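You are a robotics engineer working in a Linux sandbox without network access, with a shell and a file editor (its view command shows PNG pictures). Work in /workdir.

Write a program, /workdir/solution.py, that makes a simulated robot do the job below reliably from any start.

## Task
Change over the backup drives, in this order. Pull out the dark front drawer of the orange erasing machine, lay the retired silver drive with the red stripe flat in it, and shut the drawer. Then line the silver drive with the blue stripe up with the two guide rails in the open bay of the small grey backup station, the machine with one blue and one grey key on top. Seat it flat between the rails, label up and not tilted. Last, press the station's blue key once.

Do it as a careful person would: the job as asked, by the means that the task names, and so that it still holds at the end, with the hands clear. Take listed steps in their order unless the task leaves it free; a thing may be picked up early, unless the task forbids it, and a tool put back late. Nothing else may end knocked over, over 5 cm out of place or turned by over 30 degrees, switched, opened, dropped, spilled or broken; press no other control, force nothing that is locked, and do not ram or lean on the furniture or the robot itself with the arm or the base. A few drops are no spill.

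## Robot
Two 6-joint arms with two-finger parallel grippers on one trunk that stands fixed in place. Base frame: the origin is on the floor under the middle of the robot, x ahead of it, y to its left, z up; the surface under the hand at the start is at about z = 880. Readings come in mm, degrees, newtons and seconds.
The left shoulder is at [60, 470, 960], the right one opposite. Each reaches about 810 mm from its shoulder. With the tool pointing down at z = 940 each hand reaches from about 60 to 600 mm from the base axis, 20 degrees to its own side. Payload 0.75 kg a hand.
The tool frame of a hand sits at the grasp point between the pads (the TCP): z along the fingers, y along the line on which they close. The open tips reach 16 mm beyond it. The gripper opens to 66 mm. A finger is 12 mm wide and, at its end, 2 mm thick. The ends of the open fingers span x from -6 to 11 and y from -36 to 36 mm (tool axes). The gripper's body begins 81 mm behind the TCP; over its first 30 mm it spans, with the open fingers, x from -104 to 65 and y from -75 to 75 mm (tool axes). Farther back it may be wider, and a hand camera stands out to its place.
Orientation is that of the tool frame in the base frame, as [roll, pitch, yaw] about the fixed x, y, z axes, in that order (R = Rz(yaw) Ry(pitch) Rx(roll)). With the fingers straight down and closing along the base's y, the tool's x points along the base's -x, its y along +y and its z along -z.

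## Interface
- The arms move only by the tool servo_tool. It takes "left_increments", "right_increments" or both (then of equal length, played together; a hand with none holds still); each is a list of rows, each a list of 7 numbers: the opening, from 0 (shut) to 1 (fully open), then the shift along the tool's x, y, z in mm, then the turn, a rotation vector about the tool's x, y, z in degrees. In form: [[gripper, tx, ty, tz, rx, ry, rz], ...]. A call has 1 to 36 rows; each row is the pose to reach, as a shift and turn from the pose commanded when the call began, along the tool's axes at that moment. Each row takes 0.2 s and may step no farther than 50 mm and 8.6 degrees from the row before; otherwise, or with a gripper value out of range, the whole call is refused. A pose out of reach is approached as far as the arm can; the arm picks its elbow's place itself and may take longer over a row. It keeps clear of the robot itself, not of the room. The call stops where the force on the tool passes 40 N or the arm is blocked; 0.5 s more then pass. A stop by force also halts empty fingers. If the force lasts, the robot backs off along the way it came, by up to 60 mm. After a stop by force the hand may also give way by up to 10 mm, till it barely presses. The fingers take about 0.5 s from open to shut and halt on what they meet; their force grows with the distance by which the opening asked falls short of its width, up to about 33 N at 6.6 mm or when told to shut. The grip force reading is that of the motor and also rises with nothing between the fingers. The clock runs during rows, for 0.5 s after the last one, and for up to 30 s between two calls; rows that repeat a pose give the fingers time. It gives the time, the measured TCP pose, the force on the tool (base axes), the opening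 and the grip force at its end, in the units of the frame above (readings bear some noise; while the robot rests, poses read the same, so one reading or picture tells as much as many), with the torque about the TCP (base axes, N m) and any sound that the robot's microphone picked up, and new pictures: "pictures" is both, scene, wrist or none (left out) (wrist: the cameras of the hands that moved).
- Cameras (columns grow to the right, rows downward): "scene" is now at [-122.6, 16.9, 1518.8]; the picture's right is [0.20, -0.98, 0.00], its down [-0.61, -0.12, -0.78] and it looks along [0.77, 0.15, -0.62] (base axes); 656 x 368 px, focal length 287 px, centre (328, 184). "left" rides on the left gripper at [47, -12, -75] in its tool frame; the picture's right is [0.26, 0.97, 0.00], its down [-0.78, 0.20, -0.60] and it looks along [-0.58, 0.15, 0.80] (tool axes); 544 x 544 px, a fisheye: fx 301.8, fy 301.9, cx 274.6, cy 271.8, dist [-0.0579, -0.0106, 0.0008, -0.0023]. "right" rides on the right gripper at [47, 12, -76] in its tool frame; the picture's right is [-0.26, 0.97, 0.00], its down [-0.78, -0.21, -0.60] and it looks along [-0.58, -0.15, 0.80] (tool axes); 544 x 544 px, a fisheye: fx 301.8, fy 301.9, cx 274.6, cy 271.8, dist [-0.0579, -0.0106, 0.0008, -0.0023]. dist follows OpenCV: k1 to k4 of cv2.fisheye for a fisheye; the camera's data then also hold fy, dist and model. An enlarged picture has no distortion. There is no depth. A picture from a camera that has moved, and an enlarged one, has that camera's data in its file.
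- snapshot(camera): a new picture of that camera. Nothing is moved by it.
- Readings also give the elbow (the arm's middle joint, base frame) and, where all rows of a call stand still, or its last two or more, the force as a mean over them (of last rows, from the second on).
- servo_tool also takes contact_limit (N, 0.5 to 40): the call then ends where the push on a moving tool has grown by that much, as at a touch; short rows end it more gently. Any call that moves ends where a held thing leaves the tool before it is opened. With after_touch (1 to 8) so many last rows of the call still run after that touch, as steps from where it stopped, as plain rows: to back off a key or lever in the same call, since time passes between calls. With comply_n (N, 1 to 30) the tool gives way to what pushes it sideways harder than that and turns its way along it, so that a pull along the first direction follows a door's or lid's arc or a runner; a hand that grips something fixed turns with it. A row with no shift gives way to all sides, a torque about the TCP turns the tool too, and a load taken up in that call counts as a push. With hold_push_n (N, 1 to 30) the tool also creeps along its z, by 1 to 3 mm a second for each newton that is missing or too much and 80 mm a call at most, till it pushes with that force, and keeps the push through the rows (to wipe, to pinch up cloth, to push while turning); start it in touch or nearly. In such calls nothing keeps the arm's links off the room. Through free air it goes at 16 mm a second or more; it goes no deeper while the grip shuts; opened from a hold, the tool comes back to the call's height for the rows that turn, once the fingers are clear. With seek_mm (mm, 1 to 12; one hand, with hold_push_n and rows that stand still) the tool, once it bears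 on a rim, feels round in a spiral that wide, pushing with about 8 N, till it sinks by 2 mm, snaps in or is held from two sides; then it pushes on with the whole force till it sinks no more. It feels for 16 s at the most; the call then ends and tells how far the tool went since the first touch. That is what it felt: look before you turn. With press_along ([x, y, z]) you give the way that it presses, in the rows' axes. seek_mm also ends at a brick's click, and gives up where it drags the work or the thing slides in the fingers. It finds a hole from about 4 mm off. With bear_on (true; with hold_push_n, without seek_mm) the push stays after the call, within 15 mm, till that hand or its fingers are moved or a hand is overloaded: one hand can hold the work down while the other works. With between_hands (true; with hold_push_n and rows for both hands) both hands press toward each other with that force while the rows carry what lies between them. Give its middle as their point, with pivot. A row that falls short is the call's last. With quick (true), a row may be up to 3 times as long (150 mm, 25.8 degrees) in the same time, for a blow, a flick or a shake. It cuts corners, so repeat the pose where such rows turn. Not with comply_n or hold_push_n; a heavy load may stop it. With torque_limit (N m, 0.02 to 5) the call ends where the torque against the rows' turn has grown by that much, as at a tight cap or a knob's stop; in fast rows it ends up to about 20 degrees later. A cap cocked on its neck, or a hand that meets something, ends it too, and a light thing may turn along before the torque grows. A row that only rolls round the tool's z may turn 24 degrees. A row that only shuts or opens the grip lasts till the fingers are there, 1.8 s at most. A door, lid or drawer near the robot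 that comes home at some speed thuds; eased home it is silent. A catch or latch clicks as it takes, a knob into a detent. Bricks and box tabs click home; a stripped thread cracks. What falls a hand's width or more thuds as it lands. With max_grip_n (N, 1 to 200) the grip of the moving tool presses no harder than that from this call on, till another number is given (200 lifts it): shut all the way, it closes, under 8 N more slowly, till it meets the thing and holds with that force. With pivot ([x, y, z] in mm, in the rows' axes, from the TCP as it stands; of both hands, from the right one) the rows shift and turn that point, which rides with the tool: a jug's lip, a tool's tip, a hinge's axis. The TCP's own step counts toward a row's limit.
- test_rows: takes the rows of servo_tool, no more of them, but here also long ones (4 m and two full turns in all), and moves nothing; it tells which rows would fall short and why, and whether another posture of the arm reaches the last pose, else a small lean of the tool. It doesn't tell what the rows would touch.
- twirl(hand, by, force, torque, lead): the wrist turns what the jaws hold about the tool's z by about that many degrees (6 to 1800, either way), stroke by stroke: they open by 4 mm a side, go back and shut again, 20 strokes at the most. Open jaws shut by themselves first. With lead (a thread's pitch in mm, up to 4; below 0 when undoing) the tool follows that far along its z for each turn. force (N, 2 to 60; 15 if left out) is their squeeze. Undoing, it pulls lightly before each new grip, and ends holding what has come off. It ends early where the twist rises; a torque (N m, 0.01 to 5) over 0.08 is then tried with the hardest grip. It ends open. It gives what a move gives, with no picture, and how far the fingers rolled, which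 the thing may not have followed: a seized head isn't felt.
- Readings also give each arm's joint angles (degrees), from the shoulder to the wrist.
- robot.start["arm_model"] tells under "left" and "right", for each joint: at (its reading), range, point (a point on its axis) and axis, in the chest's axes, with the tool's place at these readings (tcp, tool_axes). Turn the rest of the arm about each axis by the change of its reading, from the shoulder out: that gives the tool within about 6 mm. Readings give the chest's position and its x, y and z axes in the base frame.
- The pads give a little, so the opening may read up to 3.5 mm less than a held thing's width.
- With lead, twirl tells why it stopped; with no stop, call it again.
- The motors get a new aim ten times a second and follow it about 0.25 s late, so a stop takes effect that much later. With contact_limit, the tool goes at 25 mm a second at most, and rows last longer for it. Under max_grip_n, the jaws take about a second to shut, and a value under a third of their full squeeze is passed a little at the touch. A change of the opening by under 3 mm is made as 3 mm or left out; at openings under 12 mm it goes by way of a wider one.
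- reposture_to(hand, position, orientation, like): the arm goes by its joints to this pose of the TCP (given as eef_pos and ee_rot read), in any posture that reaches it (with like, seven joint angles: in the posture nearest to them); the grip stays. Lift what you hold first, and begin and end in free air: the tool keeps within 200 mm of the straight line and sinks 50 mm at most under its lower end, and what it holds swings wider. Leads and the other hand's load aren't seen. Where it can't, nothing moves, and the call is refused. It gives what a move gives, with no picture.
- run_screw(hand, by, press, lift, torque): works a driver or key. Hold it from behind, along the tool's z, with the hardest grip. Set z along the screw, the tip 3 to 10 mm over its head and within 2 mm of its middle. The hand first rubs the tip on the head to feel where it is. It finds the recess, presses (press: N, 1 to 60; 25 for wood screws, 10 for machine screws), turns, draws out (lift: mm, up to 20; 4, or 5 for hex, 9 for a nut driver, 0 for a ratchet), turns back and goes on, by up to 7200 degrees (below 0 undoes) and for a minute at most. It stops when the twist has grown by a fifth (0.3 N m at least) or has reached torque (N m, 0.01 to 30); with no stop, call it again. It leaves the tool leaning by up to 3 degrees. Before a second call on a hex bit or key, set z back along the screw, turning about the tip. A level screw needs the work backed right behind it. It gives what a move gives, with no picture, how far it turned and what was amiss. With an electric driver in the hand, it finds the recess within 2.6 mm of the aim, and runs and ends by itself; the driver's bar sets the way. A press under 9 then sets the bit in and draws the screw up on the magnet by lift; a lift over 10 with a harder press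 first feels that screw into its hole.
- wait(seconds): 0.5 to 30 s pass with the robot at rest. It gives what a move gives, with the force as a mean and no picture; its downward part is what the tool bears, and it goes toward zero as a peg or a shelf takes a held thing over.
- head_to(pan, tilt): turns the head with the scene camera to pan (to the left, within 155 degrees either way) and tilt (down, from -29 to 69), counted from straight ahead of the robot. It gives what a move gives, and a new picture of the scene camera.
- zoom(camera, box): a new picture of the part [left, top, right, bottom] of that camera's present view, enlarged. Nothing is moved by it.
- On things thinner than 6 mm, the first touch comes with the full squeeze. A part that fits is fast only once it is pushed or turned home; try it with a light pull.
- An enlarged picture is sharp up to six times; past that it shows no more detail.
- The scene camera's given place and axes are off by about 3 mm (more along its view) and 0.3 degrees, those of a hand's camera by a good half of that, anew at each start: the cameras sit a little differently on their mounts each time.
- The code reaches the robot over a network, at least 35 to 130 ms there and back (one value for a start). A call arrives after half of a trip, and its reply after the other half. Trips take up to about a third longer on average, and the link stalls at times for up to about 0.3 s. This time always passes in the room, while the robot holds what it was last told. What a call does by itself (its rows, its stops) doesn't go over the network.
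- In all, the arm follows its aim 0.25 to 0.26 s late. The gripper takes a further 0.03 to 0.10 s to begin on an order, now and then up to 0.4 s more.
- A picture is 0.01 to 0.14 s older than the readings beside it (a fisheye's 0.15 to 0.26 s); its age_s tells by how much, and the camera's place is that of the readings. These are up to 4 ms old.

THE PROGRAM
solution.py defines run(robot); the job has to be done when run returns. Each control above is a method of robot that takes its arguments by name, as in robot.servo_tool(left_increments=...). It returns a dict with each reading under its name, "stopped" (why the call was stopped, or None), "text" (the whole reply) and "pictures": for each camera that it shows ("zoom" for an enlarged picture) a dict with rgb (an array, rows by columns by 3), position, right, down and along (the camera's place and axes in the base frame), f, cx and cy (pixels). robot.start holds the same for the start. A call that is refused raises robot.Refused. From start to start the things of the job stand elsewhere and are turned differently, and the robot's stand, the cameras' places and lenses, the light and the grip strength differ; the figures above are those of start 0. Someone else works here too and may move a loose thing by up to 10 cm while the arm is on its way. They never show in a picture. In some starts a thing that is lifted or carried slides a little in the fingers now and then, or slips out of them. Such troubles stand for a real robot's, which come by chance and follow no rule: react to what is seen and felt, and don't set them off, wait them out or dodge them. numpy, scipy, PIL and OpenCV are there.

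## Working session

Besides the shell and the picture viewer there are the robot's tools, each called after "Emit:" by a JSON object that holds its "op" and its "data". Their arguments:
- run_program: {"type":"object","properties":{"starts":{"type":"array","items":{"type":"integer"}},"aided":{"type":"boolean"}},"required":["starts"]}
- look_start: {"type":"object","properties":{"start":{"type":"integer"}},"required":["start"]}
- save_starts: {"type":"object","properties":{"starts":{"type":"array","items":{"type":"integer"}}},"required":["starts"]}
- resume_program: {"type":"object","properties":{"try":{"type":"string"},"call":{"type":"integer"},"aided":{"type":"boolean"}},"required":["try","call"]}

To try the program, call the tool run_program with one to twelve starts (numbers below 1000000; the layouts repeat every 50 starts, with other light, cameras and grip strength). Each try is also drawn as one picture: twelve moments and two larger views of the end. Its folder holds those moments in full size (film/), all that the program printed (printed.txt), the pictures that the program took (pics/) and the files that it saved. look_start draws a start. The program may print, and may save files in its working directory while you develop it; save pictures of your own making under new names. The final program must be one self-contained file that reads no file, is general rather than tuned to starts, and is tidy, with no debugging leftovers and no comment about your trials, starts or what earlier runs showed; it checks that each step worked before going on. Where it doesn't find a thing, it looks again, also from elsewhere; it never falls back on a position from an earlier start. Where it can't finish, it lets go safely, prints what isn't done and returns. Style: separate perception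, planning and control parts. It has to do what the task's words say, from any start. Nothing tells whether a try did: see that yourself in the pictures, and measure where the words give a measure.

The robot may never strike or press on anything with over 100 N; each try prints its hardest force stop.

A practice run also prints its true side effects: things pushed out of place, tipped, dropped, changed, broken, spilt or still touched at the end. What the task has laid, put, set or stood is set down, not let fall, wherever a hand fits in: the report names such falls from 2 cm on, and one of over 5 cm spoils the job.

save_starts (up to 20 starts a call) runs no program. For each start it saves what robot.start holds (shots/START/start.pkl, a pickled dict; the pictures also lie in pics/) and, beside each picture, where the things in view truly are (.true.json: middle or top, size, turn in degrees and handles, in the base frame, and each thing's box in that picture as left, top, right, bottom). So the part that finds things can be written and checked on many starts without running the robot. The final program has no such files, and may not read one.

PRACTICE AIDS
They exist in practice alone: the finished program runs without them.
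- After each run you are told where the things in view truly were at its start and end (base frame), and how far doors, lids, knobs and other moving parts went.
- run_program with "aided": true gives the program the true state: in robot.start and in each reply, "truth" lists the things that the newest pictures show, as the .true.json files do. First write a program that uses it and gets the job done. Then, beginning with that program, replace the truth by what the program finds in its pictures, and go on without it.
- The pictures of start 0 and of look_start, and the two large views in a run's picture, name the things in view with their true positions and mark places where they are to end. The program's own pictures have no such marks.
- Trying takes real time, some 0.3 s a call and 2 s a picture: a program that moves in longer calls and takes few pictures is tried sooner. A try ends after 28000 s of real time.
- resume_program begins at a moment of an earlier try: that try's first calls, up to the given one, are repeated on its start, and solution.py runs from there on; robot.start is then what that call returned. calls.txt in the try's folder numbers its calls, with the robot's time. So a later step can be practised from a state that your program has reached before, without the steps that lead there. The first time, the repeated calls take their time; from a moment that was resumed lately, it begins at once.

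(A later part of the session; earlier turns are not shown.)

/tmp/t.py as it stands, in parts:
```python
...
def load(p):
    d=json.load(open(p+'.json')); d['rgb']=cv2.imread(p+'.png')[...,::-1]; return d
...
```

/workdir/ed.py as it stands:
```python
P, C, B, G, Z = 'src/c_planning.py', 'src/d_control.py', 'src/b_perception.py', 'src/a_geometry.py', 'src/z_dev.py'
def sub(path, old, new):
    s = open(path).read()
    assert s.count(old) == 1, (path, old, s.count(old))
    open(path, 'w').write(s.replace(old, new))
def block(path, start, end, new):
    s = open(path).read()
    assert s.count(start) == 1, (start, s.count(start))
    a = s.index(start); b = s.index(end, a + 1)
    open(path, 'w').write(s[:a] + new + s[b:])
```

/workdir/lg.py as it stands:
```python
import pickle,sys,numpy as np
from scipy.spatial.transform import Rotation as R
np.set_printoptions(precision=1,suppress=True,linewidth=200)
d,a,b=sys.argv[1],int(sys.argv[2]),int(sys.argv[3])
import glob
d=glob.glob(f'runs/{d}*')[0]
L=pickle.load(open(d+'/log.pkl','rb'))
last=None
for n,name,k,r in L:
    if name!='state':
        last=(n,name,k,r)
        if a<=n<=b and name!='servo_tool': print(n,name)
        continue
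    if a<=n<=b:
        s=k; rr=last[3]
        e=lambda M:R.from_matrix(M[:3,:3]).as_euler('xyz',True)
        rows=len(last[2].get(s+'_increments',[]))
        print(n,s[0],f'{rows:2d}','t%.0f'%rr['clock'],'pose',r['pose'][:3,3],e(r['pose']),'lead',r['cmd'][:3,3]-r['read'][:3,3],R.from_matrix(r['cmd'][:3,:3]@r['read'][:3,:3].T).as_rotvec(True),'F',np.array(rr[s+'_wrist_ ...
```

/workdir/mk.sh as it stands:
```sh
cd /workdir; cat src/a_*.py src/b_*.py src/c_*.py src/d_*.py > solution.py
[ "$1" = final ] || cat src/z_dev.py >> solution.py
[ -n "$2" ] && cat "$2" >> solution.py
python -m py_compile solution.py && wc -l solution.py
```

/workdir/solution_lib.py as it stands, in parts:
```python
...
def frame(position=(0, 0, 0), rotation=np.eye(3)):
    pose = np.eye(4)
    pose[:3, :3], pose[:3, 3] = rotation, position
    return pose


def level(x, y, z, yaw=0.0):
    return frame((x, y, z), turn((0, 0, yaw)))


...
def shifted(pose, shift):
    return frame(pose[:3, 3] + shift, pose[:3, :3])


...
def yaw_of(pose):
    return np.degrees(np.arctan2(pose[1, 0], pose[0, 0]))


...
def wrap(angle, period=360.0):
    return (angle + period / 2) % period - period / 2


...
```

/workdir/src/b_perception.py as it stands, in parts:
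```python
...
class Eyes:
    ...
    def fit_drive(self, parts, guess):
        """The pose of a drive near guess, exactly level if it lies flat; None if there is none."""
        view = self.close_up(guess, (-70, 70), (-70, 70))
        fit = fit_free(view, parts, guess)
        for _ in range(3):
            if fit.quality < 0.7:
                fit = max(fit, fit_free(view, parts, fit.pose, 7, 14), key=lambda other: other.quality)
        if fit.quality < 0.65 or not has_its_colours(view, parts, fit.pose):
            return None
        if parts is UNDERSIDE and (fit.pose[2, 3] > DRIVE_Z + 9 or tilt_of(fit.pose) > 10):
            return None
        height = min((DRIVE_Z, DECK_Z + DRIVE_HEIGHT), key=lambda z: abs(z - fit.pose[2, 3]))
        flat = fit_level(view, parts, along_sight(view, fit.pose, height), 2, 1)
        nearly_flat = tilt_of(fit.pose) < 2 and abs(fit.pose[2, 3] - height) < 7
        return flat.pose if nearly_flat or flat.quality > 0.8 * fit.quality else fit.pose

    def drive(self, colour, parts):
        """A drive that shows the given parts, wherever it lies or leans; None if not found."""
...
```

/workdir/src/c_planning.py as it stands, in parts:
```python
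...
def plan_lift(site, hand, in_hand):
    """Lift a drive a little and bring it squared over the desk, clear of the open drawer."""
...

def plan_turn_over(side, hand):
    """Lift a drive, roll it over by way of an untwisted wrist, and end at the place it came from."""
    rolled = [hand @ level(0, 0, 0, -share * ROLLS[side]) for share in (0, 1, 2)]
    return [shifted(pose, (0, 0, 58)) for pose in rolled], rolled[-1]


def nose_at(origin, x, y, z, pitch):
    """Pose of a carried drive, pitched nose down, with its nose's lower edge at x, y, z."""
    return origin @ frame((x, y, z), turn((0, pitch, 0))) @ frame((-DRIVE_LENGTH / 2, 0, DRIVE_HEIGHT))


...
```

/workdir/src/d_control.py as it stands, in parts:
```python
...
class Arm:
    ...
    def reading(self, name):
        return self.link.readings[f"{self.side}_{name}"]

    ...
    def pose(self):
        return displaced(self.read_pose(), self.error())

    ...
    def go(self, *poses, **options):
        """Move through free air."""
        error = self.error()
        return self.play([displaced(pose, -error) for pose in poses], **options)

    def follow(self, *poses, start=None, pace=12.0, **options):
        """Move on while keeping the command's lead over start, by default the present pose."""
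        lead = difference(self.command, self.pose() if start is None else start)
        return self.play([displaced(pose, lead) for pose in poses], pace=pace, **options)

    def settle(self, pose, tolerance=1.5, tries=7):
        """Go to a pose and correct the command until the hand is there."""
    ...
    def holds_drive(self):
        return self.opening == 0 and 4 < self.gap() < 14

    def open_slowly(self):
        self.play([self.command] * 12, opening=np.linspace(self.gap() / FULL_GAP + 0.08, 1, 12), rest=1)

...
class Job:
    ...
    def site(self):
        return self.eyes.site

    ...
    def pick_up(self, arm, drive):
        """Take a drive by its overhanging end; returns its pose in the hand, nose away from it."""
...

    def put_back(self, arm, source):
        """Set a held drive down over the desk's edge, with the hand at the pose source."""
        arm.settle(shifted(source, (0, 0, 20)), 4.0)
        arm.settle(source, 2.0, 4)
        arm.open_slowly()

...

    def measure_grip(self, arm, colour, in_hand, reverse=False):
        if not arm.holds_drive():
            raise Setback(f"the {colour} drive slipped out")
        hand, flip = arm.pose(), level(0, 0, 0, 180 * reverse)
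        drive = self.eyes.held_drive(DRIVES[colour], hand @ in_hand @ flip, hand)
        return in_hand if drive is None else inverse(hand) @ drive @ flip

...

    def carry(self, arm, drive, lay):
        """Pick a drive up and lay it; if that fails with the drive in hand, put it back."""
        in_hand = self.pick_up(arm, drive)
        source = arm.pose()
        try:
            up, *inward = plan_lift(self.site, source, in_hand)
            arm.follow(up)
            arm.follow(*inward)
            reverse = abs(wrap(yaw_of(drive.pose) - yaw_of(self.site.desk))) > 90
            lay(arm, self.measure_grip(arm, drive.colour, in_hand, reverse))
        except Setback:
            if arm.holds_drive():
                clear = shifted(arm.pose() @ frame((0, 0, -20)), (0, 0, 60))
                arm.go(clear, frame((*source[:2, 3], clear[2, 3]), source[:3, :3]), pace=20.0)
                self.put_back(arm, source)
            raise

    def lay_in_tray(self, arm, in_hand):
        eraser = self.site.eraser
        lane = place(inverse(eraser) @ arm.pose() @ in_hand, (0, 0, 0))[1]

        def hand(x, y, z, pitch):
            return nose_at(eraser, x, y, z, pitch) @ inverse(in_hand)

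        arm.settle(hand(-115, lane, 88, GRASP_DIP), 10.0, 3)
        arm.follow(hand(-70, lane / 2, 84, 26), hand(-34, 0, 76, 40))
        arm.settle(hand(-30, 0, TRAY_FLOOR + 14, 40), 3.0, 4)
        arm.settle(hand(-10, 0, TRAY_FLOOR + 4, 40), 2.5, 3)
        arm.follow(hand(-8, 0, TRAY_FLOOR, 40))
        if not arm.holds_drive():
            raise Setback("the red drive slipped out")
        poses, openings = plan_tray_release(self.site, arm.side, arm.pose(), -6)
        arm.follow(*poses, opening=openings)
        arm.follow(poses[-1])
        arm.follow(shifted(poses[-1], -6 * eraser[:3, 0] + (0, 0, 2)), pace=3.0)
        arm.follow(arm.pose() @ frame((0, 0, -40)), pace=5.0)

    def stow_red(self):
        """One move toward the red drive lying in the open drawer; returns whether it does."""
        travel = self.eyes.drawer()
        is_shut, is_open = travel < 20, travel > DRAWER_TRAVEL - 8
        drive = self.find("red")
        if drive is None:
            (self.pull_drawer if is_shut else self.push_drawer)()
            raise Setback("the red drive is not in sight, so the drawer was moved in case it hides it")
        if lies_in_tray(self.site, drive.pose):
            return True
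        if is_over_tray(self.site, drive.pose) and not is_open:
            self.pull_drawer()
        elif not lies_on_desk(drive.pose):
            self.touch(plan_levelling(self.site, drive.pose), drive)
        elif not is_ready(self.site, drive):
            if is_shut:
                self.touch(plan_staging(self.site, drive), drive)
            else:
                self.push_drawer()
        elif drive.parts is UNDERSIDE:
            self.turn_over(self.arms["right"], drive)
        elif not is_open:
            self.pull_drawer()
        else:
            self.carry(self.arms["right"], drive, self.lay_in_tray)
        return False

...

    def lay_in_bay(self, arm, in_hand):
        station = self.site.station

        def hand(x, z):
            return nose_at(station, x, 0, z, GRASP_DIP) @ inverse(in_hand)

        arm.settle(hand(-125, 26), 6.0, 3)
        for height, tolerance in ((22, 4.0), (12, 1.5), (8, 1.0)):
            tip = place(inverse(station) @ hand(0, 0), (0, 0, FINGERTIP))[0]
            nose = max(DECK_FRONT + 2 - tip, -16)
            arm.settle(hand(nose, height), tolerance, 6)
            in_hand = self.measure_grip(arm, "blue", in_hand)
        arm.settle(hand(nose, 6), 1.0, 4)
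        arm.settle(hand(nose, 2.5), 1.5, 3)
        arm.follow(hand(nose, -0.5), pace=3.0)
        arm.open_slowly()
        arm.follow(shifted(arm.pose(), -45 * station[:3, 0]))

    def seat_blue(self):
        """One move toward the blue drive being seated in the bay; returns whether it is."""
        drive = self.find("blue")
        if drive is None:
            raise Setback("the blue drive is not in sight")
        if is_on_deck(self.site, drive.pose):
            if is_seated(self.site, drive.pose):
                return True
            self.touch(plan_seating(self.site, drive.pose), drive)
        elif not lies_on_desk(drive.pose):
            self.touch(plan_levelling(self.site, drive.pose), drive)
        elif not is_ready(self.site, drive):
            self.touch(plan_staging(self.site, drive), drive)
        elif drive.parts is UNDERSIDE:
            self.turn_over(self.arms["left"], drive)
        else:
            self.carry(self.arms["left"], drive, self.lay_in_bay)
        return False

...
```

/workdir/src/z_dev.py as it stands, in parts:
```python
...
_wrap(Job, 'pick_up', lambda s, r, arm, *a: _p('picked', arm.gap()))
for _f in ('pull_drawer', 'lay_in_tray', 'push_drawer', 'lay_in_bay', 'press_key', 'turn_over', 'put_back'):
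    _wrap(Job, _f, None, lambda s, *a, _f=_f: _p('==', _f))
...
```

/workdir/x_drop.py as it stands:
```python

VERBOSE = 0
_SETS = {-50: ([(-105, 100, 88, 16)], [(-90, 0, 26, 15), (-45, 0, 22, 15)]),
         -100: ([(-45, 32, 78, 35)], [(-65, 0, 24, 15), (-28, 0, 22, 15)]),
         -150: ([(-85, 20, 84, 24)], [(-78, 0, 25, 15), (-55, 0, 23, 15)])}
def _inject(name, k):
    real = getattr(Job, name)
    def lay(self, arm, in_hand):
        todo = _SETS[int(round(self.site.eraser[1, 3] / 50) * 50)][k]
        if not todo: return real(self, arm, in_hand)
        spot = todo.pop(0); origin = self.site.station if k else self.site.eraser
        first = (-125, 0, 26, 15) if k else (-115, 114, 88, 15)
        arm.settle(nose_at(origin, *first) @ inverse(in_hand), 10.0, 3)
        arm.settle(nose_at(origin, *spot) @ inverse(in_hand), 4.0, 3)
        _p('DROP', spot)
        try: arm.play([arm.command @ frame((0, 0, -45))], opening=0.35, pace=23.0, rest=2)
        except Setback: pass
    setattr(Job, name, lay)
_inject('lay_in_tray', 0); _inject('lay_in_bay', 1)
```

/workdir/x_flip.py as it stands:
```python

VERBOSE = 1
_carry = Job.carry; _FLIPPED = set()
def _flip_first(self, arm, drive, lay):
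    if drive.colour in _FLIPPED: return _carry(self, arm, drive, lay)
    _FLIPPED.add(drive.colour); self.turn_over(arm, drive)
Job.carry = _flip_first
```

Emit:
{"op": "run_program", "data": {"starts": [104,67], "aided": true}}

```text
start 104: the program ran to its end; ended at 451 s after 346 calls; force stops 0; side effects: drive old is still touched; drive old doesn't lie flat; picture: runs/021_start104/film.png
truly, at the start (base frame, mm): degausser tray middle [506.0, -150.0, 928.0], slid to 0.0 (shut 0.0, open 145.0); retired drive middle [283.0, 19.0, 885.0], turned 101.0 degrees; weekly backup drive middle [330.0, 130.0, 885.0], turned -68.0 degrees; backup station bay top [577.0, 150.0, 920.0], turned -90.0 degrees; backup station backup key middle [665.0, 178.0, 968.0], slid to -0.0 (shut 0.0, open 2.0); drive crusher lever middle [506.0, -520.0, 1241.0], turned to -0.0 degrees (shut 0.0, open 52.0); degausser power switch middle [459.0, -49.0, 938.0], slid to 0.0 (shut 0.0, open 12.0); voice recorder middle [305.0, 360.0, 889.0], turned -76.0 degrees; drive crusher ram middle [540.0, -520.0, 972.0], slid to 0.0 (shut 0.0, open 30.0); degausser erase key middle [462.0, -220.0, 1015.0], slid to -0.0 (shut 0.0, open 2.0); microfiche drawer middle [392.0, 71.0, 740.0], slid to 0.0 (shut 0.0, open 343.0); backup station middle [595.0, 150.0, 922.0], turned -90.0 degrees; backup station verify key middle [665.0, 122.0, 968.0], slid to -0.0 (shut 0.0, open 2.0)
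truly, at the end (base frame, mm): degausser tray middle [361.0, -150.0, 928.0], slid to 145.0 (shut 0.0, open 145.0); retired drive middle [163.0, -1.0, 862.0], turned -90.0 degrees; degausser tray inside top [399.0, -150.0, 919.0], turned -90.0 degrees; weekly backup drive middle [330.0, 130.0, 885.0], turned -68.0 degrees; backup station bay top [577.0, 150.0, 920.0], turned -90.0 degrees; backup station backup key middle [665.0, 178.0, 968.0], slid to -0.0 (shut 0.0, open 2.0); voice recorder middle [305.0, 360.0, 889.0], turned -76.0 degrees; dictation cassette middle [275.0, 550.0, 884.0], turned -102.0 degrees; drive crusher lever middle [506.0, -520.0, 1241.0], turned to -0.0 degrees (shut 0.0, open 52.0); dictation deck erase key middle [490.0, 495.0, 928.0], slid to -0.0 (shut 0.0, open 2.0); degausser erase key middle [462.0, -220.0, 1015.0], slid to -0.0 (shut 0.0, open 2.0); dictation deck stop key middle [490.0, 545.0, 928.0], slid to -0.0 (shut 0.0, open 2.0); drive crusher ram middle [540.0, -520.0, 972.0], slid to 0.0 (shut 0.0, open 30.0); dictation cassette middle [305.0, 660.0, 884.0], turned -81.0 degrees; dictation deck rewind key middle [490.0, 645.0, 928.0], slid to -0.0 (shut 0.0, open 2.0); dictation deck middle [565.0, 570.0, 909.0], turned -90.0 degrees
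truly, parts that move: degausser tray slides from 0 (shut) to 145 (open) mm: 0 at the start, 0 to 145 on the way, 145 at the end; backup station backup key slides from 0 (shut) to 2 (open) mm: -0 at the start, -0 to -0 on the way, -0 at the end; drive crusher lever turns from 0 (shut) to 52 (open) degrees: -0 at the start, -0 to -0 on the way, -0 at the end; degausser power switch slides from 0 (shut) to 12 (open) mm: 0 at the start, 0 to 0 on the way, 0 at the end; drive crusher ram slides from 0 (shut) to 30 (open) mm: 0 at the start, 0 to 0 on the way, 0 at the end; degausser erase key slides from 0 (shut) to 2 (open) mm: -0 at the start, -0 to -0 on the way, -0 at the end; microfiche drawer slides from 0 (shut) to 343 (open) mm: 0 at the start, 0 to 0 on the way, 0 at the end; backup station verify key slides from 0 (shut) to 2 (open) mm: -0 at the start, -0 to -0 on the way, -0 at the end
Setback: the right arm fell short: out of reach
Setback: the red drive is not in sight, so the drawer was moved in case it hides it
Setback: the red drive is not in sight, so the drawer was moved in case it hides it
Setback: the red drive is not in sight, so the drawer was moved in case it hides it
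Setback: the red drive is not in sight, so the drawer was moved in case it hides it
Setback: the red drive is not in sight, so the drawer was moved in case it hides it
Setback: the red drive is not in sight, so the drawer was moved in case it hides it
Not done: lay the red drive in the eraser's drawer; shut the drawer; seat the blue drive in the bay; press the blue key.

start 67: the program ran to its end; ended at 909 s after 674 calls; force stops 0; side effects: drive week is still touched; drive week was dropped, not set down; drive week doesn't lie flat; weekly backup drive was let fall 6 cm into its place; picture: runs/021_start67/film.png
truly, at the start (base frame, mm): degausser tray middle [506.0, -50.0, 928.0], slid to 0.0 (shut 0.0, open 145.0); retired drive middle [294.0, 135.0, 885.0], turned -119.0 degrees; weekly backup drive middle [333.0, 265.0, 885.0], turned -38.0 degrees; backup station bay top [577.0, 250.0, 920.0], turned -90.0 degrees; backup station backup key middle [665.0, 278.0, 968.0], slid to -0.0 (shut 0.0, open 2.0); drive crusher lever middle [506.0, -420.0, 1241.0], turned to -0.0 degrees (shut 0.0, open 52.0); voice recorder middle [305.0, 460.0, 889.0], turned -76.0 degrees; drive crusher ram middle [540.0, -420.0, 972.0], slid to 0.0 (shut 0.0, open 30.0); degausser power switch middle [459.0, 51.0, 938.0], slid to 0.0 (shut 0.0, open 12.0); backup station middle [595.0, 250.0, 922.0], turned -90.0 degrees; backup station verify key middle [665.0, 222.0, 968.0], slid to -0.0 (shut 0.0, open 2.0); microfiche drawer middle [392.0, 170.0, 740.0], slid to 0.0 (shut 0.0, open 343.0); degausser erase key middle [462.0, -120.0, 1015.0], slid to -0.0 (shut 0.0, open 2.0); dictation deck erase key middle [490.0, 595.0, 928.0], slid to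 -0.0 (shut 0.0, open 2.0); recorder charger middle [601.0, 450.0, 900.0], turned -90.0 degrees; dictation cassette middle [275.0, 650.0, 884.0], turned -102.0 degrees
truly, at the end (base frame, mm): degausser tray middle [506.0, -50.0, 928.0], slid to -0.0 (shut 0.0, open 145.0); retired drive middle [570.0, -48.0, 924.0], turned -90.0 degrees; weekly backup drive middle [168.0, 254.0, 864.0], turned -90.0 degrees; backup station bay top [577.0, 250.0, 920.0], turned -90.0 degrees; backup station backup key middle [665.0, 278.0, 968.0], slid to -0.0 (shut 0.0, open 2.0); voice recorder middle [305.0, 460.0, 889.0], turned -76.0 degrees; drive crusher lever middle [506.0, -420.0, 1241.0], turned to -0.0 degrees (shut 0.0, open 52.0); drive crusher ram middle [540.0, -420.0, 972.0], slid to 0.0 (shut 0.0, open 30.0); dictation cassette middle [275.0, 650.0, 884.0], turned -102.0 degrees; degausser erase key middle [462.0, -120.0, 1015.0], slid to -0.0 (shut 0.0, open 2.0); dictation deck stop key middle [490.0, 645.0, 928.0], slid to -0.0 (shut 0.0, open 2.0); dictation deck play key middle [490.0, 695.0, 928.0], slid to -0.0 (shut 0.0, open 2.0); dictation cassette middle [305.0, 760.0, 884.0], turned -81.0 degrees; index d drawer middle [404.0, 547.0, 742.0], slid to 0.0 (shut 0.0, open 343.0); recorder charger middle [601.0, 450.0, 900.0], turned -90.0 degrees; backup station middle [595.0, 250.0, 922.0], turned -90.0 degrees
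truly, parts that move: degausser tray slides from 0 (shut) to 145 (open) mm: 0 at the start, 0 to 145 on the way, -0 at the end; backup station backup key slides from 0 (shut) to 2 (open) mm: -0 at the start, -0 to -0 on the way, -0 at the end; drive crusher lever turns from 0 (shut) to 52 (open) degrees: -0 at the start, -0 to -0 on the way, -0 at the end; drive crusher ram slides from 0 (shut) to 30 (open) mm: 0 at the start, 0 to 0 on the way, 0 at the end; degausser power switch slides from 0 (shut) to 12 (open) mm: 0 at the start, 0 to 0 on the way, 0 at the end; backup station verify key slides from 0 (shut) to 2 (open) mm: -0 at the start, -0 to -0 on the way, -0 at the end; microfiche drawer slides from 0 (shut) to 343 (open) mm: 0 at the start, 0 to 0 on the way, 0 at the end; degausser erase key slides from 0 (shut) to 2 (open) mm: -0 at the start, -0 to -0 on the way, -0 at the end
Setback: the right arm fell short: out of reach
Setback: the right arm fell short: out of reach
Setback: the left arm fell short: out of reach
Setback: the blue drive is not in sight
Setback: the blue drive is not in sight
Setback: the blue drive is not in sight
Setback: the blue drive is not in sight
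Setback: the blue drive is not in sight
Setback: the blue drive is not in sight
Not done: seat the blue drive in the bay; press the blue key.
```

```bash
cd /workdir && grep -n -A22 -m2 '== turn_over' runs/021_start104/dev.txt | cut -c1-200; python - <<'EOF'
import pickle
L=pickle.load(open('runs/021_start104/log.pkl','rb'))
for n,name,k,r in L:
    if name=='servo_tool' and 'out of reach' in r['text']:
        print(n, r['text'])
import glob
s=pickle.load(open(glob.glob('shots/*/start.pkl')[0],'rb'))
print(s['arm_model']['right']['range'], s['arm_model']['left']['range'])
EOF
grep -e '== ' -e SETB -e 'drive .*UNDER' -e picked runs/021_start67/dev.txt | cut -c1-170
```

```text
19:[ 45] == turn_over
20-[ 47] sight right True q 0.90 0.56 err [ 13.9 -15.   -0.5   1.    0.4  -4.1] left [-0.  -3.8 -1.1  0.2 -0.1  0. ]
21-[ 48]    settle [145.2   2.6 925. ] miss [-0.3  1.1  2.  -0.3 -0.5  0.4] lead [-1.8  1.6  5.9] F [5.8, -15.3, 4.0]
22-[ 50]    settle [148.2   3.2 906. ] miss [-0.6  1.1 -0.5  0.3  0.   0. ] lead [1.2 0.1 4.4] F [-0.5, -1.6, 3.8]
23-[ 51]    settle [170.7   7.8 904. ] miss [ 0.1  0.   0.5  0.6  0.4 -0.2] lead [ 1.1 -0.5  3.9] F [-2.3, 4.7, 3.1]
24-[ 52]    settle [188.3  11.4 904. ] miss [-1.  -1.4  0.2  0.2 -0.   0. ] lead [2.2 0.6 3.8] F [-1.9, 6.2, 3.9]
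25-[ 52]    settle [188.3  11.4 904. ] miss [-1.  -1.4  0.2  0.2 -0.   0. ] lead [2.2 0.6 3.8] F [-1.9, 6.2, 3.9]
26-[ 53] picked 9.2
27-[ 54]    | right hand out of reach, approached as far as the arm can: row 27 (row 27: joint 6 at its end (1 is at the shoulder); short by 1.0 mm and 4.0 degrees)
28-[ 54] SETBACK the right arm fell short: out of reach
29-[ 59] knob_travel 145.0 q 0.90 0.56 145.0
30-[ 63] drive red  None q 0.41 0.41 true [171.0, -1.0, 864.0] -180 147 None
31-[ 67] knob_travel 145.0 q 0.88 0.85 145.0
32-[ 67] survey True setback -1.7 [202.1   0.  880. ] yaw 0.2 tilt 0.0 [ 466.1 -147.9  880. ] yaw 0.1 tilt 0.0 [575.5 151.3 920. ] yaw 0.2 tilt 0.0
33-[ 71] drive red  None q 0.70 0.70 true [171.0, -1.0, 864.0] -180 147 None
34-[ 75] knob_travel 144.0 q 0.83 0.79 145.0
35-[ 75] survey True setback -1.2 [201.2   0.  880. ] yaw 0.1 tilt 0.0 [ 464.8 -148.1  880. ] yaw 0.1 tilt 0.0 [574.  150.7 920. ] yaw 0.1 tilt 0.0
36-[ 79] drive red  None q 0.39 0.39 true [171.0, -1.0, 864.0] -180 147 None
37-[ 83] knob_travel 145.0 q 0.87 0.79 145.0
38-[ 83] survey True setback -1.5 [201.8   0.  880. ] yaw 0.2 tilt 0.0 [ 465.7 -148.1  880. ] yaw 0.1 tilt 0.0 [575. 151. 920.] yaw 0.1 tilt 0.0
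39-[ 87] drive red  None q 0.70 0.70 true [171.0, -1.0, 864.0] -180 147 None
40-[ 89] drive red UNDER None q 0.75 0.75 true [171.0, -1.0, 864.0] -180 147 None
41-[ 89] == push_drawer
54 clock: 81.9
left_eef_pos: [262.5, 421.5, 1121.9]
left_ee_rot: [179.7, -1.2, 179.8]
left_wrist_force: [9.9, -3.7, 9.5]
left_torque: [0.01, 0.4, 0.03]
left_finger_gap: 66.0
left_grip_force: 0.1
left_joint angles: [13.5, -26.4, 0.0, 103.6, 0.0, 104.0, 13.3]
left_elbow: [-17.8, 489.1, 1255.1]
right_eef_pos: [176.2, 24.3, 944.1]
right_ee_rot: [110.2, 38.6, 117.7]
right_wrist_force: [1.1, -5.7, -6.7]
right_torque: [0.02, 0.04, 0.21]
right_finger_gap: 8.8
right_grip_force: 31.6
right_joint angles: [98.9, 32.7, 0.0, 94.6, -80.8, 75.9, 175.0]
right_elbow: [27.1, -260.0, 1180.0]
right hand out of reach, approached as far as the arm can: row 27 (row 27: joint 6 at its end (1 is at the shoulder); short by 1.0 mm and 4.0 degrees)
right joints allow a turn about the tool's z of: [0.0, -350.0]
chest position: [0.1, 0.0, 959.9]
chest axes: [[1.0, 0.0, 0.0], [0.0, 1.0, 0.0], [0.0, 0.0, 1.0]]
head pan, tilt: [5.1, 49.9]
[[-175.0, 175.0], [-104.0, 70.0], [0.0, 0.0], [2.0, 178.0], [-175.0, 175.0], [-105.0, 126.0], [-175.0, 175.0]] [[-175.0, 175.0], [-104.0, 70.0], [0.0, 0.0], [2.0, 178.0], [-175.0, 175.0], [-105.0, 126.0], [-175.0, 175.0]]
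[ 39] == pull_drawer
[ 58] == turn_over
[ 68] picked 9.0
[ 69] SETBACK the right arm fell short: out of reach
[103] drive red UNDER [235.3  62.9 889.5] yaw 167.5 tilt 0.0 q 0.74 0.74 true [236.0, 62.0, 885.0] -13 180 inset 35.3
[103] == push_drawer
[151] drive red UNDER [235.2  62.8 889.5] yaw -12.5 tilt 0.0 q 0.75 0.75 true [236.0, 62.0, 885.0] -13 180 inset 35.2
[191] drive red UNDER [258.  -27.2 889.5] yaw -12.3 tilt 0.0 q 0.74 0.74 true [259.0, -28.0, 885.0] -12 180 inset 58.3
[230] drive red UNDER [252.9 -24.7 885.2] yaw 0.8 tilt 3.1 q 0.71 0.71 true [254.0, -26.0, 885.0] 0 180 inset 53.2
[270] drive red UNDER [278.1 -23.4 889.5] yaw 0.4 tilt 0.0 q 0.73 0.73 true [279.0, -25.0, 885.0] 0 180 inset 78.4
[311] drive red UNDER [222.2  61.7 889.5] yaw 1.9 tilt 0.0 q 0.70 0.70 true [223.0, 61.0, 885.0] 2 180 inset 22.2
[311] == turn_over
[321] picked 9.0
[322] SETBACK the right arm fell short: out of reach
[368] == pull_drawer
[398] picked 9.0
[401] == lay_in_tray
[421] == push_drawer
[480] == turn_over
[489] picked 9.4
[490] SETBACK the left arm fell short: out of reach
[524] drive blue UNDER None q 0.65 0.65 true [168.0, 254.0, 864.0] -180 148 None
[554] drive blue UNDER None q 0.93 0.93 true [168.0, 254.0, 864.0] -180 148 None
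[584] drive blue UNDER None q 0.65 0.65 true [168.0, 254.0, 864.0] -180 148 None
[614] drive blue UNDER None q 0.62 0.62 true [168.0, 254.0, 864.0] -180 148 None
[644] drive blue UNDER None q 0.94 0.94 true [168.0, 254.0, 864.0] -180 148 None
[674] drive blue UNDER None q 0.94 0.94 true [168.0, 254.0, 864.0] -180 148 None
```

View /workdir/runs/021_start67/film.png

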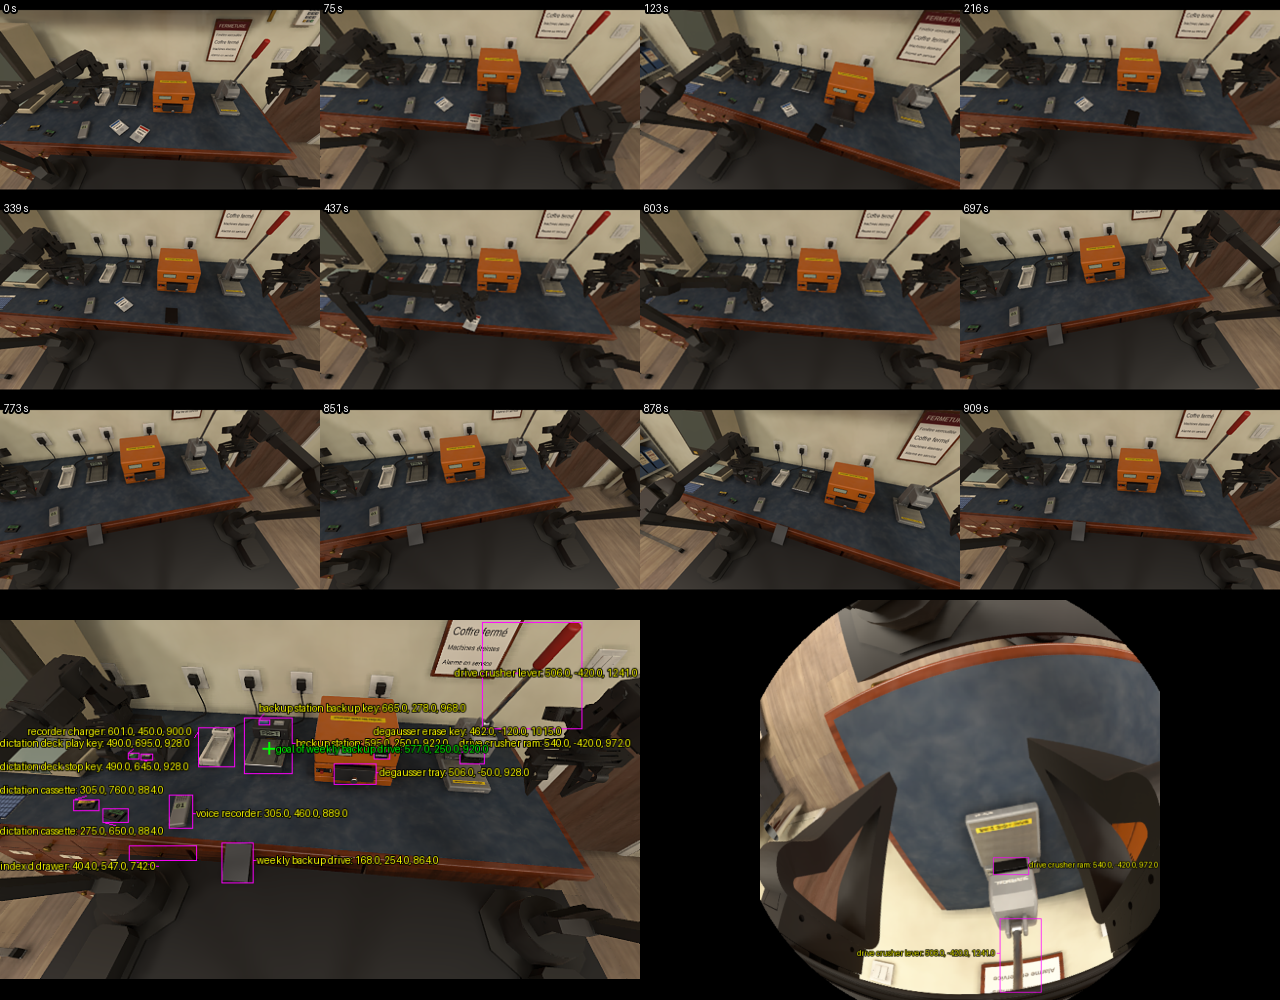

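```bash
cd /workdir && cat > e_3.py <<'EOF'
from ed import *
sub(B, "fit.quality < 0.65 or", "fit.quality < 0.6 or")
block(P, "def plan_turn_over(", "def nose_at(", '''def plan_turn_over(hand, wrist_angle):
    """Lift a drive and roll it as far over as the wrist goes; also the pose to set it down at."""
    rolled = [hand @ level(0, 0, 0, np.copysign(angle, -wrist_angle)) for angle in (0, 83, 166)]
    return [shifted(pose, (0, 0, 58)) for pose in rolled], shifted(rolled[-1], (0, 0, 6))


''')
block(C, "    def put_back(", "    def measure_grip(", '''    def set_down(self, arm, pose):
        """Set a held drive down over the desk's edge, with the hand at the given pose."""
        arm.settle(shifted(pose, (0, 0, 20)), 4.0)
        arm.settle(pose, 2.0, 4)
        arm.open_slowly()

    def carry(self, arm, drive, deliver):
        """Pick a drive up and deliver it; if that fails with the drive in hand, put it back."""
        in_hand = self.pick_up(arm, drive)
        source = arm.pose()
        try:
            deliver(arm, drive, in_hand)
        except Setback:
            if arm.holds_drive():
                clear = shifted(arm.pose() @ frame((0, 0, -20)), (0, 0, 60))
                arm.go(clear, frame((*source[:2, 3], clear[2, 3]), source[:3, :3]), pace=20.0)
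                self.set_down(arm, source)
            raise

    def turn_over(self, arm, *_):
        way, end = plan_turn_over(arm.pose(), arm.reading("joint angles")[-1])
        arm.follow(*way, pace=17.0)
        self.set_down(arm, end)

    def lift(self, arm, drive, in_hand):
        """Bring a drive that was picked up over the desk; returns its measured pose in the hand."""
        up, *inward = plan_lift(self.site, arm.pose(), in_hand)
        arm.follow(up)
        arm.follow(*inward)
        reverse = abs(wrap(yaw_of(drive.pose) - yaw_of(self.site.desk))) > 90
        return self.measure_grip(arm, drive.colour, in_hand, reverse)

''')
s = open(C).read()
a = s.index("    def carry(self, arm, drive, lay):"); b = s.index("    def lay_in_tray(")
open(C, 'w').write(s[:a] + s[b:])
sub(C, """    def lay_in_tray(self, arm, in_hand):
        eraser = self.site.eraser
""", """    def lay_in_tray(self, arm, drive, in_hand):
        eraser, in_hand = self.site.eraser, self.lift(arm, drive, in_hand)
""")
sub(C, """    def lay_in_bay(self, arm, in_hand):
        station = self.site.station
""", """    def lay_in_bay(self, arm, drive, in_hand):
        station, in_hand = self.site.station, self.lift(arm, drive, in_hand)
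""")
sub(C, 'self.turn_over(self.arms["right"], drive)', 'self.carry(self.arms["right"], drive, self.turn_over)')
sub(C, 'self.turn_over(self.arms["left"], drive)', 'self.carry(self.arms["left"], drive, self.turn_over)')
sub(Z, "'put_back'", "'set_down'")
sub('x_flip.py', "self.turn_over(arm, drive)", "_carry(self, arm, drive, self.turn_over)")
sub('x_drop.py', "def lay(self, arm, in_hand):", "def lay(self, arm, drive, in_hand):")
sub('x_drop.py', "return real(self, arm, in_hand)", "return real(self, arm, drive, in_hand)\n        in_hand = self.lift(arm, drive, in_hand)")
EOF
python e_3.py && sh mk.sh dev x_flip.py
```

```text
1370 solution.py
```

Emit:
{"op": "run_program", "data": {"starts": [104,67], "aided": true}}

```text
start 104: the program ran to its end; ended at 106 s after 73 calls; force stops 0; side effects: drive old is still touched; retired drive was let fall 4 cm into its place; picture: runs/022_start104/film.png
truly, at the start (base frame, mm): degausser tray middle [506.0, -150.0, 928.0], slid to 0.0 (shut 0.0, open 145.0); retired drive middle [283.0, 19.0, 885.0], turned 101.0 degrees; weekly backup drive middle [330.0, 130.0, 885.0], turned -68.0 degrees; backup station bay top [577.0, 150.0, 920.0], turned -90.0 degrees; backup station backup key middle [665.0, 178.0, 968.0], slid to -0.0 (shut 0.0, open 2.0); drive crusher lever middle [506.0, -520.0, 1241.0], turned to -0.0 degrees (shut 0.0, open 52.0); degausser power switch middle [459.0, -49.0, 938.0], slid to 0.0 (shut 0.0, open 12.0); voice recorder middle [305.0, 360.0, 889.0], turned -76.0 degrees; drive crusher ram middle [540.0, -520.0, 972.0], slid to 0.0 (shut 0.0, open 30.0); degausser erase key middle [462.0, -220.0, 1015.0], slid to -0.0 (shut 0.0, open 2.0); microfiche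 drawer middle [392.0, 71.0, 740.0], slid to 0.0 (shut 0.0, open 343.0); backup station middle [595.0, 150.0, 922.0], turned -90.0 degrees; backup station verify key middle [665.0, 122.0, 968.0], slid to -0.0 (shut 0.0, open 2.0)
truly, at the end (base frame, mm): degausser tray middle [361.0, -150.0, 928.0], slid to 145.0 (shut 0.0, open 145.0); retired drive middle [119.0, -15.0, 838.0], turned -66.0 degrees; degausser tray inside top [399.0, -150.0, 919.0], turned -90.0 degrees; weekly backup drive middle [330.0, 130.0, 885.0], turned -68.0 degrees; backup station bay top [577.0, 150.0, 920.0], turned -90.0 degrees; backup station backup key middle [665.0, 178.0, 968.0], slid to -0.0 (shut 0.0, open 2.0); voice recorder middle [305.0, 360.0, 889.0], turned -76.0 degrees; dictation cassette middle [275.0, 550.0, 884.0], turned -102.0 degrees; dictation deck erase key middle [490.0, 495.0, 928.0], slid to -0.0 (shut 0.0, open 2.0); dictation deck stop key middle [490.0, 545.0, 928.0], slid to -0.0 (shut 0.0, open 2.0); dictation cassette middle [305.0, 660.0, 884.0], turned -81.0 degrees; degausser erase key middle [462.0, -220.0, 1015.0], slid to -0.0 (shut 0.0, open 2.0); degausser power switch middle [459.0, -49.0, 938.0], slid to 0.0 (shut 0.0, open 12.0); dictation deck rewind key middle [490.0, 645.0, 928.0], slid to -0.0 (shut 0.0, open 2.0); dictation deck middle [565.0, 570.0, 909.0], turned -90.0 degrees; index d drawer middle [404.0, 447.0, 742.0], slid to 0.0 (shut 0.0, open 343.0)
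truly, parts that move: degausser tray slides from 0 (shut) to 145 (open) mm: 0 at the start, 0 to 145 on the way, 145 at the end; backup station backup key slides from 0 (shut) to 2 (open) mm: -0 at the start, -0 to -0 on the way, -0 at the end; drive crusher lever turns from 0 (shut) to 52 (open) degrees: -0 at the start, -0 to -0 on the way, -0 at the end; degausser power switch slides from 0 (shut) to 12 (open) mm: 0 at the start, 0 to 0 on the way, 0 at the end; drive crusher ram slides from 0 (shut) to 30 (open) mm: 0 at the start, 0 to 0 on the way, 0 at the end; degausser erase key slides from 0 (shut) to 2 (open) mm: -0 at the start, -0 to -0 on the way, -0 at the end; microfiche drawer slides from 0 (shut) to 343 (open) mm: 0 at the start, 0 to 0 on the way, 0 at the end; backup station verify key slides from 0 (shut) to 2 (open) mm: -0 at the start, -0 to -0 on the way, -0 at the end
Setback: the right arm fell short: out of reach
Setback: the right arm fell short: out of reach
Setback: the right arm fell short: out of reach
Setback: the right arm fell short: out of reach
Setback: the right arm fell short: out of reach
Setback: the right arm fell short: out of reach
Setback: the right arm fell short: out of reach
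Setback: the right arm fell short: out of reach
Setback: the right arm fell short: out of reach
Setback: the right arm fell short: out of reach
Not done: lay the red drive in the eraser's drawer; shut the drawer; seat the blue drive in the bay; press the blue key.

start 67: the program ran to its end; ended at 123 s after 85 calls; force stops 0; side effects: drive old is still touched; drive old doesn't lie flat; picture: runs/022_start67/film.png
truly, at the start (base frame, mm): degausser tray middle [506.0, -50.0, 928.0], slid to 0.0 (shut 0.0, open 145.0); retired drive middle [294.0, 135.0, 885.0], turned -119.0 degrees; weekly backup drive middle [333.0, 265.0, 885.0], turned -38.0 degrees; backup station bay top [577.0, 250.0, 920.0], turned -90.0 degrees; backup station backup key middle [665.0, 278.0, 968.0], slid to -0.0 (shut 0.0, open 2.0); drive crusher lever middle [506.0, -420.0, 1241.0], turned to -0.0 degrees (shut 0.0, open 52.0); voice recorder middle [305.0, 460.0, 889.0], turned -76.0 degrees; drive crusher ram middle [540.0, -420.0, 972.0], slid to 0.0 (shut 0.0, open 30.0); degausser power switch middle [459.0, 51.0, 938.0], slid to 0.0 (shut 0.0, open 12.0); backup station middle [595.0, 250.0, 922.0], turned -90.0 degrees; backup station verify key middle [665.0, 222.0, 968.0], slid to -0.0 (shut 0.0, open 2.0); microfiche drawer middle [392.0, 170.0, 740.0], slid to 0.0 (shut 0.0, open 343.0); degausser erase key middle [462.0, -120.0, 1015.0], slid to -0.0 (shut 0.0, open 2.0); dictation deck erase key middle [490.0, 595.0, 928.0], slid to -0.0 (shut 0.0, open 2.0); recorder charger middle [601.0, 450.0, 900.0], turned -90.0 degrees; dictation cassette middle [275.0, 650.0, 884.0], turned -102.0 degrees
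truly, at the end (base frame, mm): degausser tray middle [361.0, -50.0, 928.0], slid to 145.0 (shut 0.0, open 145.0); retired drive middle [174.0, 72.0, 865.0], turned 90.0 degrees; degausser tray inside top [399.0, -50.0, 919.0], turned -90.0 degrees; weekly backup drive middle [333.0, 265.0, 885.0], turned -38.0 degrees; backup station bay top [577.0, 250.0, 920.0], turned -90.0 degrees; backup station backup key middle [665.0, 278.0, 968.0], slid to -0.0 (shut 0.0, open 2.0); voice recorder middle [305.0, 460.0, 889.0], turned -76.0 degrees; dictation cassette middle [275.0, 650.0, 884.0], turned -102.0 degrees; degausser erase key middle [462.0, -120.0, 1015.0], slid to -0.0 (shut 0.0, open 2.0); dictation deck stop key middle [490.0, 645.0, 928.0], slid to -0.0 (shut 0.0, open 2.0); degausser power switch middle [459.0, 51.0, 938.0], slid to 0.0 (shut 0.0, open 12.0); dictation deck play key middle [490.0, 695.0, 928.0], slid to -0.0 (shut 0.0, open 2.0); dictation cassette middle [305.0, 760.0, 884.0], turned -81.0 degrees; index d drawer middle [404.0, 547.0, 742.0], slid to 0.0 (shut 0.0, open 343.0); recorder charger middle [601.0, 450.0, 900.0], turned -90.0 degrees; backup station middle [595.0, 250.0, 922.0], turned -90.0 degrees
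truly, parts that move: degausser tray slides from 0 (shut) to 145 (open) mm: 0 at the start, 0 to 145 on the way, 145 at the end; backup station backup key slides from 0 (shut) to 2 (open) mm: -0 at the start, -0 to -0 on the way, -0 at the end; drive crusher lever turns from 0 (shut) to 52 (open) degrees: -0 at the start, -0 to -0 on the way, -0 at the end; drive crusher ram slides from 0 (shut) to 30 (open) mm: 0 at the start, 0 to 0 on the way, 0 at the end; degausser power switch slides from 0 (shut) to 12 (open) mm: 0 at the start, 0 to 0 on the way, 0 at the end; backup station verify key slides from 0 (shut) to 2 (open) mm: -0 at the start, -0 to -0 on the way, -0 at the end; microfiche drawer slides from 0 (shut) to 343 (open) mm: 0 at the start, 0 to 0 on the way, 0 at the end; degausser erase key slides from 0 (shut) to 2 (open) mm: -0 at the start, -0 to -0 on the way, -0 at the end
Setback: the right arm fell short: out of reach
Setback: the right arm fell short: out of reach
Setback: the right arm fell short: out of reach
Setback: the right arm fell short: out of reach
Setback: the right arm fell short: out of reach
Setback: the right arm fell short: out of reach
Setback: the right arm fell short: out of reach
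Setback: the right arm fell short: out of reach
Setback: the right arm fell short: out of reach
Setback: the right arm fell short: out of reach
Not done: lay the red drive in the eraser's drawer; shut the drawer; seat the blue drive in the bay; press the blue key.
```

```bash
cd /workdir; python lg.py 022_start104 50 75 | cut -c1-200; python - <<'EOF'
import pickle
for d in ('022_start104','022_start67'):
  L=pickle.load(open(f'runs/{d}/log.pkl','rb'))
  c=0
  for n,name,k,r in L:
    if name=='servo_tool' and n>51 and (d=='022_start104' or n>66):
        c+=1
        if c<14: print(n, r['right_joint angles'], [l[:260] for l in r['text'].split('\n') if 'reach' in l])
EOF
```

```text
50 r  1 t70 pose [143.8   4.2 925. ] [-105.    -0.2  -78.8] lead [-0.7  1.7  4.4] [ 1.3  0.  -0.3] F [  5.2 -15.8   3.1] gap 66.0
51 r  2 t71 pose [147.    3.5 907.3] [-104.9    0.4  -79.5] lead [0.3 2.  3.5] [ 1.  -0.1  0.4] F [ 0.4 -8.4  4.4] gap 66.0
52 r  3 t72 pose [169.    9.1 904.4] [-105.     0.6  -78.7] lead [2.1 0.9 3.2] [ 0.4 -0.3  0.2] F [-2.1  5.4  2.7] gap 66.0
53 r  2 t73 pose [187.5  10.9 902.9] [-104.9    0.   -78.7] lead [2.7 1.4 4.4] [ 0.5 -0.2  0. ] F [-2.9 -6.8  6.2] gap 65.8
54 r 13 t78 pose [189.9  11.5 898.1] [-104.9   -0.6  -78.5] lead [0.4 0.8 9.3] [ 1.  -0.  -0.2] F [-0.3 -1.8  1.7] gap 9.8
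55 r 30 t85 pose [190.    9.2 940.3] [105.9 -11.3  97.3] lead [-0.2  2.9 24.1] [ 2.6 -0.1  0.3] F [-1.1  9.  -9. ] gap 8.8
56 r  2 t86 pose [190.   13.1 942.9] [105.4 -15.   97.5] lead [-0.   1.4  5.3] [ 0.6 -0.6  0.6] F [-0.5  1.   3. ] gap 8.8
57 r  2 t87 pose [190.5  11.5 925. ] [104.9 -13.4  98. ] lead [-0.6  1.5  4.9] [ 0.1 -0.5  0.5] F [0.3 0.2 3.1] gap 8.8
58 r  2 t88 pose [188.6  12.6 910. ] [104.5 -12.2  98.8] lead [ 0.8  0.5 -0.7] [ 0.7  0.3 -0.2] F [ 1.9 -8.8  7.1] gap 8.8
59 r  1 t89 pose [187.9  12.5 906.1] [104.5 -12.4  98.7] lead [ 2.8 -0.4 -2.6] [ 1.   1.2 -0.9] F [  1.6 -13.5   8.9] gap 9.4
60 r  1 t90 pose [187.2  11.9 904.8] [105.2 -12.8  98.1] lead [ 5.4 -0.8 -3.3] [ 1.1  1.3 -1.1] F [ -0.7 -13.1   8.5] gap 9.8
61 r  1 t90 pose [188.6  12.  904.2] [105.3 -12.8  98. ] lead [ 6.7 -1.3 -3.4] [ 1.2  1.3 -1.1] F [-5.7 -0.7  7.5] gap 9.9
62 r 13 t94 pose [196.8   7.7 913.4] [104.9 -13.2  96.4] lead [ -1.9   2.7 -12.8] [0.7 1.6 0.6] F [ -3.4 -12.1  17.7] gap 62.5
63 r  6 t96 pose [153.3  -0.1 969.5] [105.6  -9.9  96.4] lead [ 0.1  1.2 23.9] [ 3.1  0.3 -0.2] F [ 1.5 -2.2 -8.9] gap 66.0
52 [101.5, 38.0, 0.0, 94.7, -81.2, 77.0, 40.7] []
53 [99.1, 38.1, 0.0, 94.8, -82.8, 75.4, 40.1] []
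54 [98.8, 38.7, 0.0, 94.8, -83.2, 75.1, 40.1] []
55 [98.8, 33.4, 0.0, 94.2, -80.9, 76.2, -133.6] []
56 [98.8, 33.3, 0.0, 94.2, -82.1, 75.8, -129.9] []
57 [98.8, 35.3, 0.0, 95.1, -83.0, 75.6, -128.6] []
58 [99.1, 37.4, 0.0, 95.0, -83.7, 75.5, -127.7] []
59 [99.2, 37.9, 0.0, 95.0, -83.8, 75.5, -126.9] []
60 [99.2, 38.0, 0.0, 94.8, -83.0, 75.4, -126.9] []
61 [99.0, 38.0, 0.0, 94.8, -83.0, 75.2, -126.8] []
62 [98.1, 37.0, 0.0, 94.8, -82.6, 76.2, -127.3] []
63 [103.6, 30.5, 0.0, 93.0, -77.1, 82.1, -138.0] []
64 [98.3, 0.8, 0.0, 113.7, -58.8, 72.6, -174.8] ['right hand out of reach, approached as far as the arm can: row 5 (row 5: joint 6 at its end (1 is at the shoulder); short by 10.0 mm and 3.0 degrees)']
67 [96.9, 55.8, 0.0, 57.7, -70.0, 93.9, 25.3] []
68 [96.9, 51.2, 0.0, 55.1, -70.4, 96.0, -146.9] []
69 [96.9, 51.3, 0.0, 58.4, -70.4, 94.5, -143.6] []
70 [96.9, 51.9, 0.0, 58.4, -70.1, 94.3, -143.0] []
71 [96.9, 53.3, 0.0, 57.8, -70.1, 94.5, -143.0] []
72 [96.9, 54.7, 0.0, 57.7, -70.1, 94.2, -141.7] []
73 [96.9, 55.2, 0.0, 57.6, -70.4, 94.2, -141.7] []
74 [96.9, 55.5, 0.0, 57.6, -70.1, 94.0, -141.1] []
75 [101.1, 54.5, 0.0, 50.0, -69.6, 101.9, -151.0] []
76 [96.5, 16.1, 0.0, 93.9, -51.7, 87.9, -174.9] ['right hand out of reach, approached as far as the arm can: row 6 (row 6: joint 6 at its end (1 is at the shoulder); short by 18.0 mm and 5.0 degrees)']
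77 [98.1, 15.6, 0.0, 93.7, -51.4, 89.8, -175.1] ['right hand out of reach, approached as far as the arm can: row 2 (row 2: joint 6 at its end (1 is at the shoulder); short by 18.0 mm and 0.0 degrees)']
78 [99.9, 15.3, 0.0, 91.7, -50.9, 92.5, -175.3] ['right hand out of reach, approached as far as the arm can: row 2 (row 2: joint 6 at its end (1 is at the shoulder); short by 18.0 mm and 0.0 degrees)']
79 [101.9, 15.3, 0.0, 89.8, -50.9, 95.1, -175.3] ['right hand out of reach, approached as far as the arm can: row 2 (row 2: joint 6 at its end (1 is at the shoulder); short by 19.0 mm and 1.0 degrees)']
```

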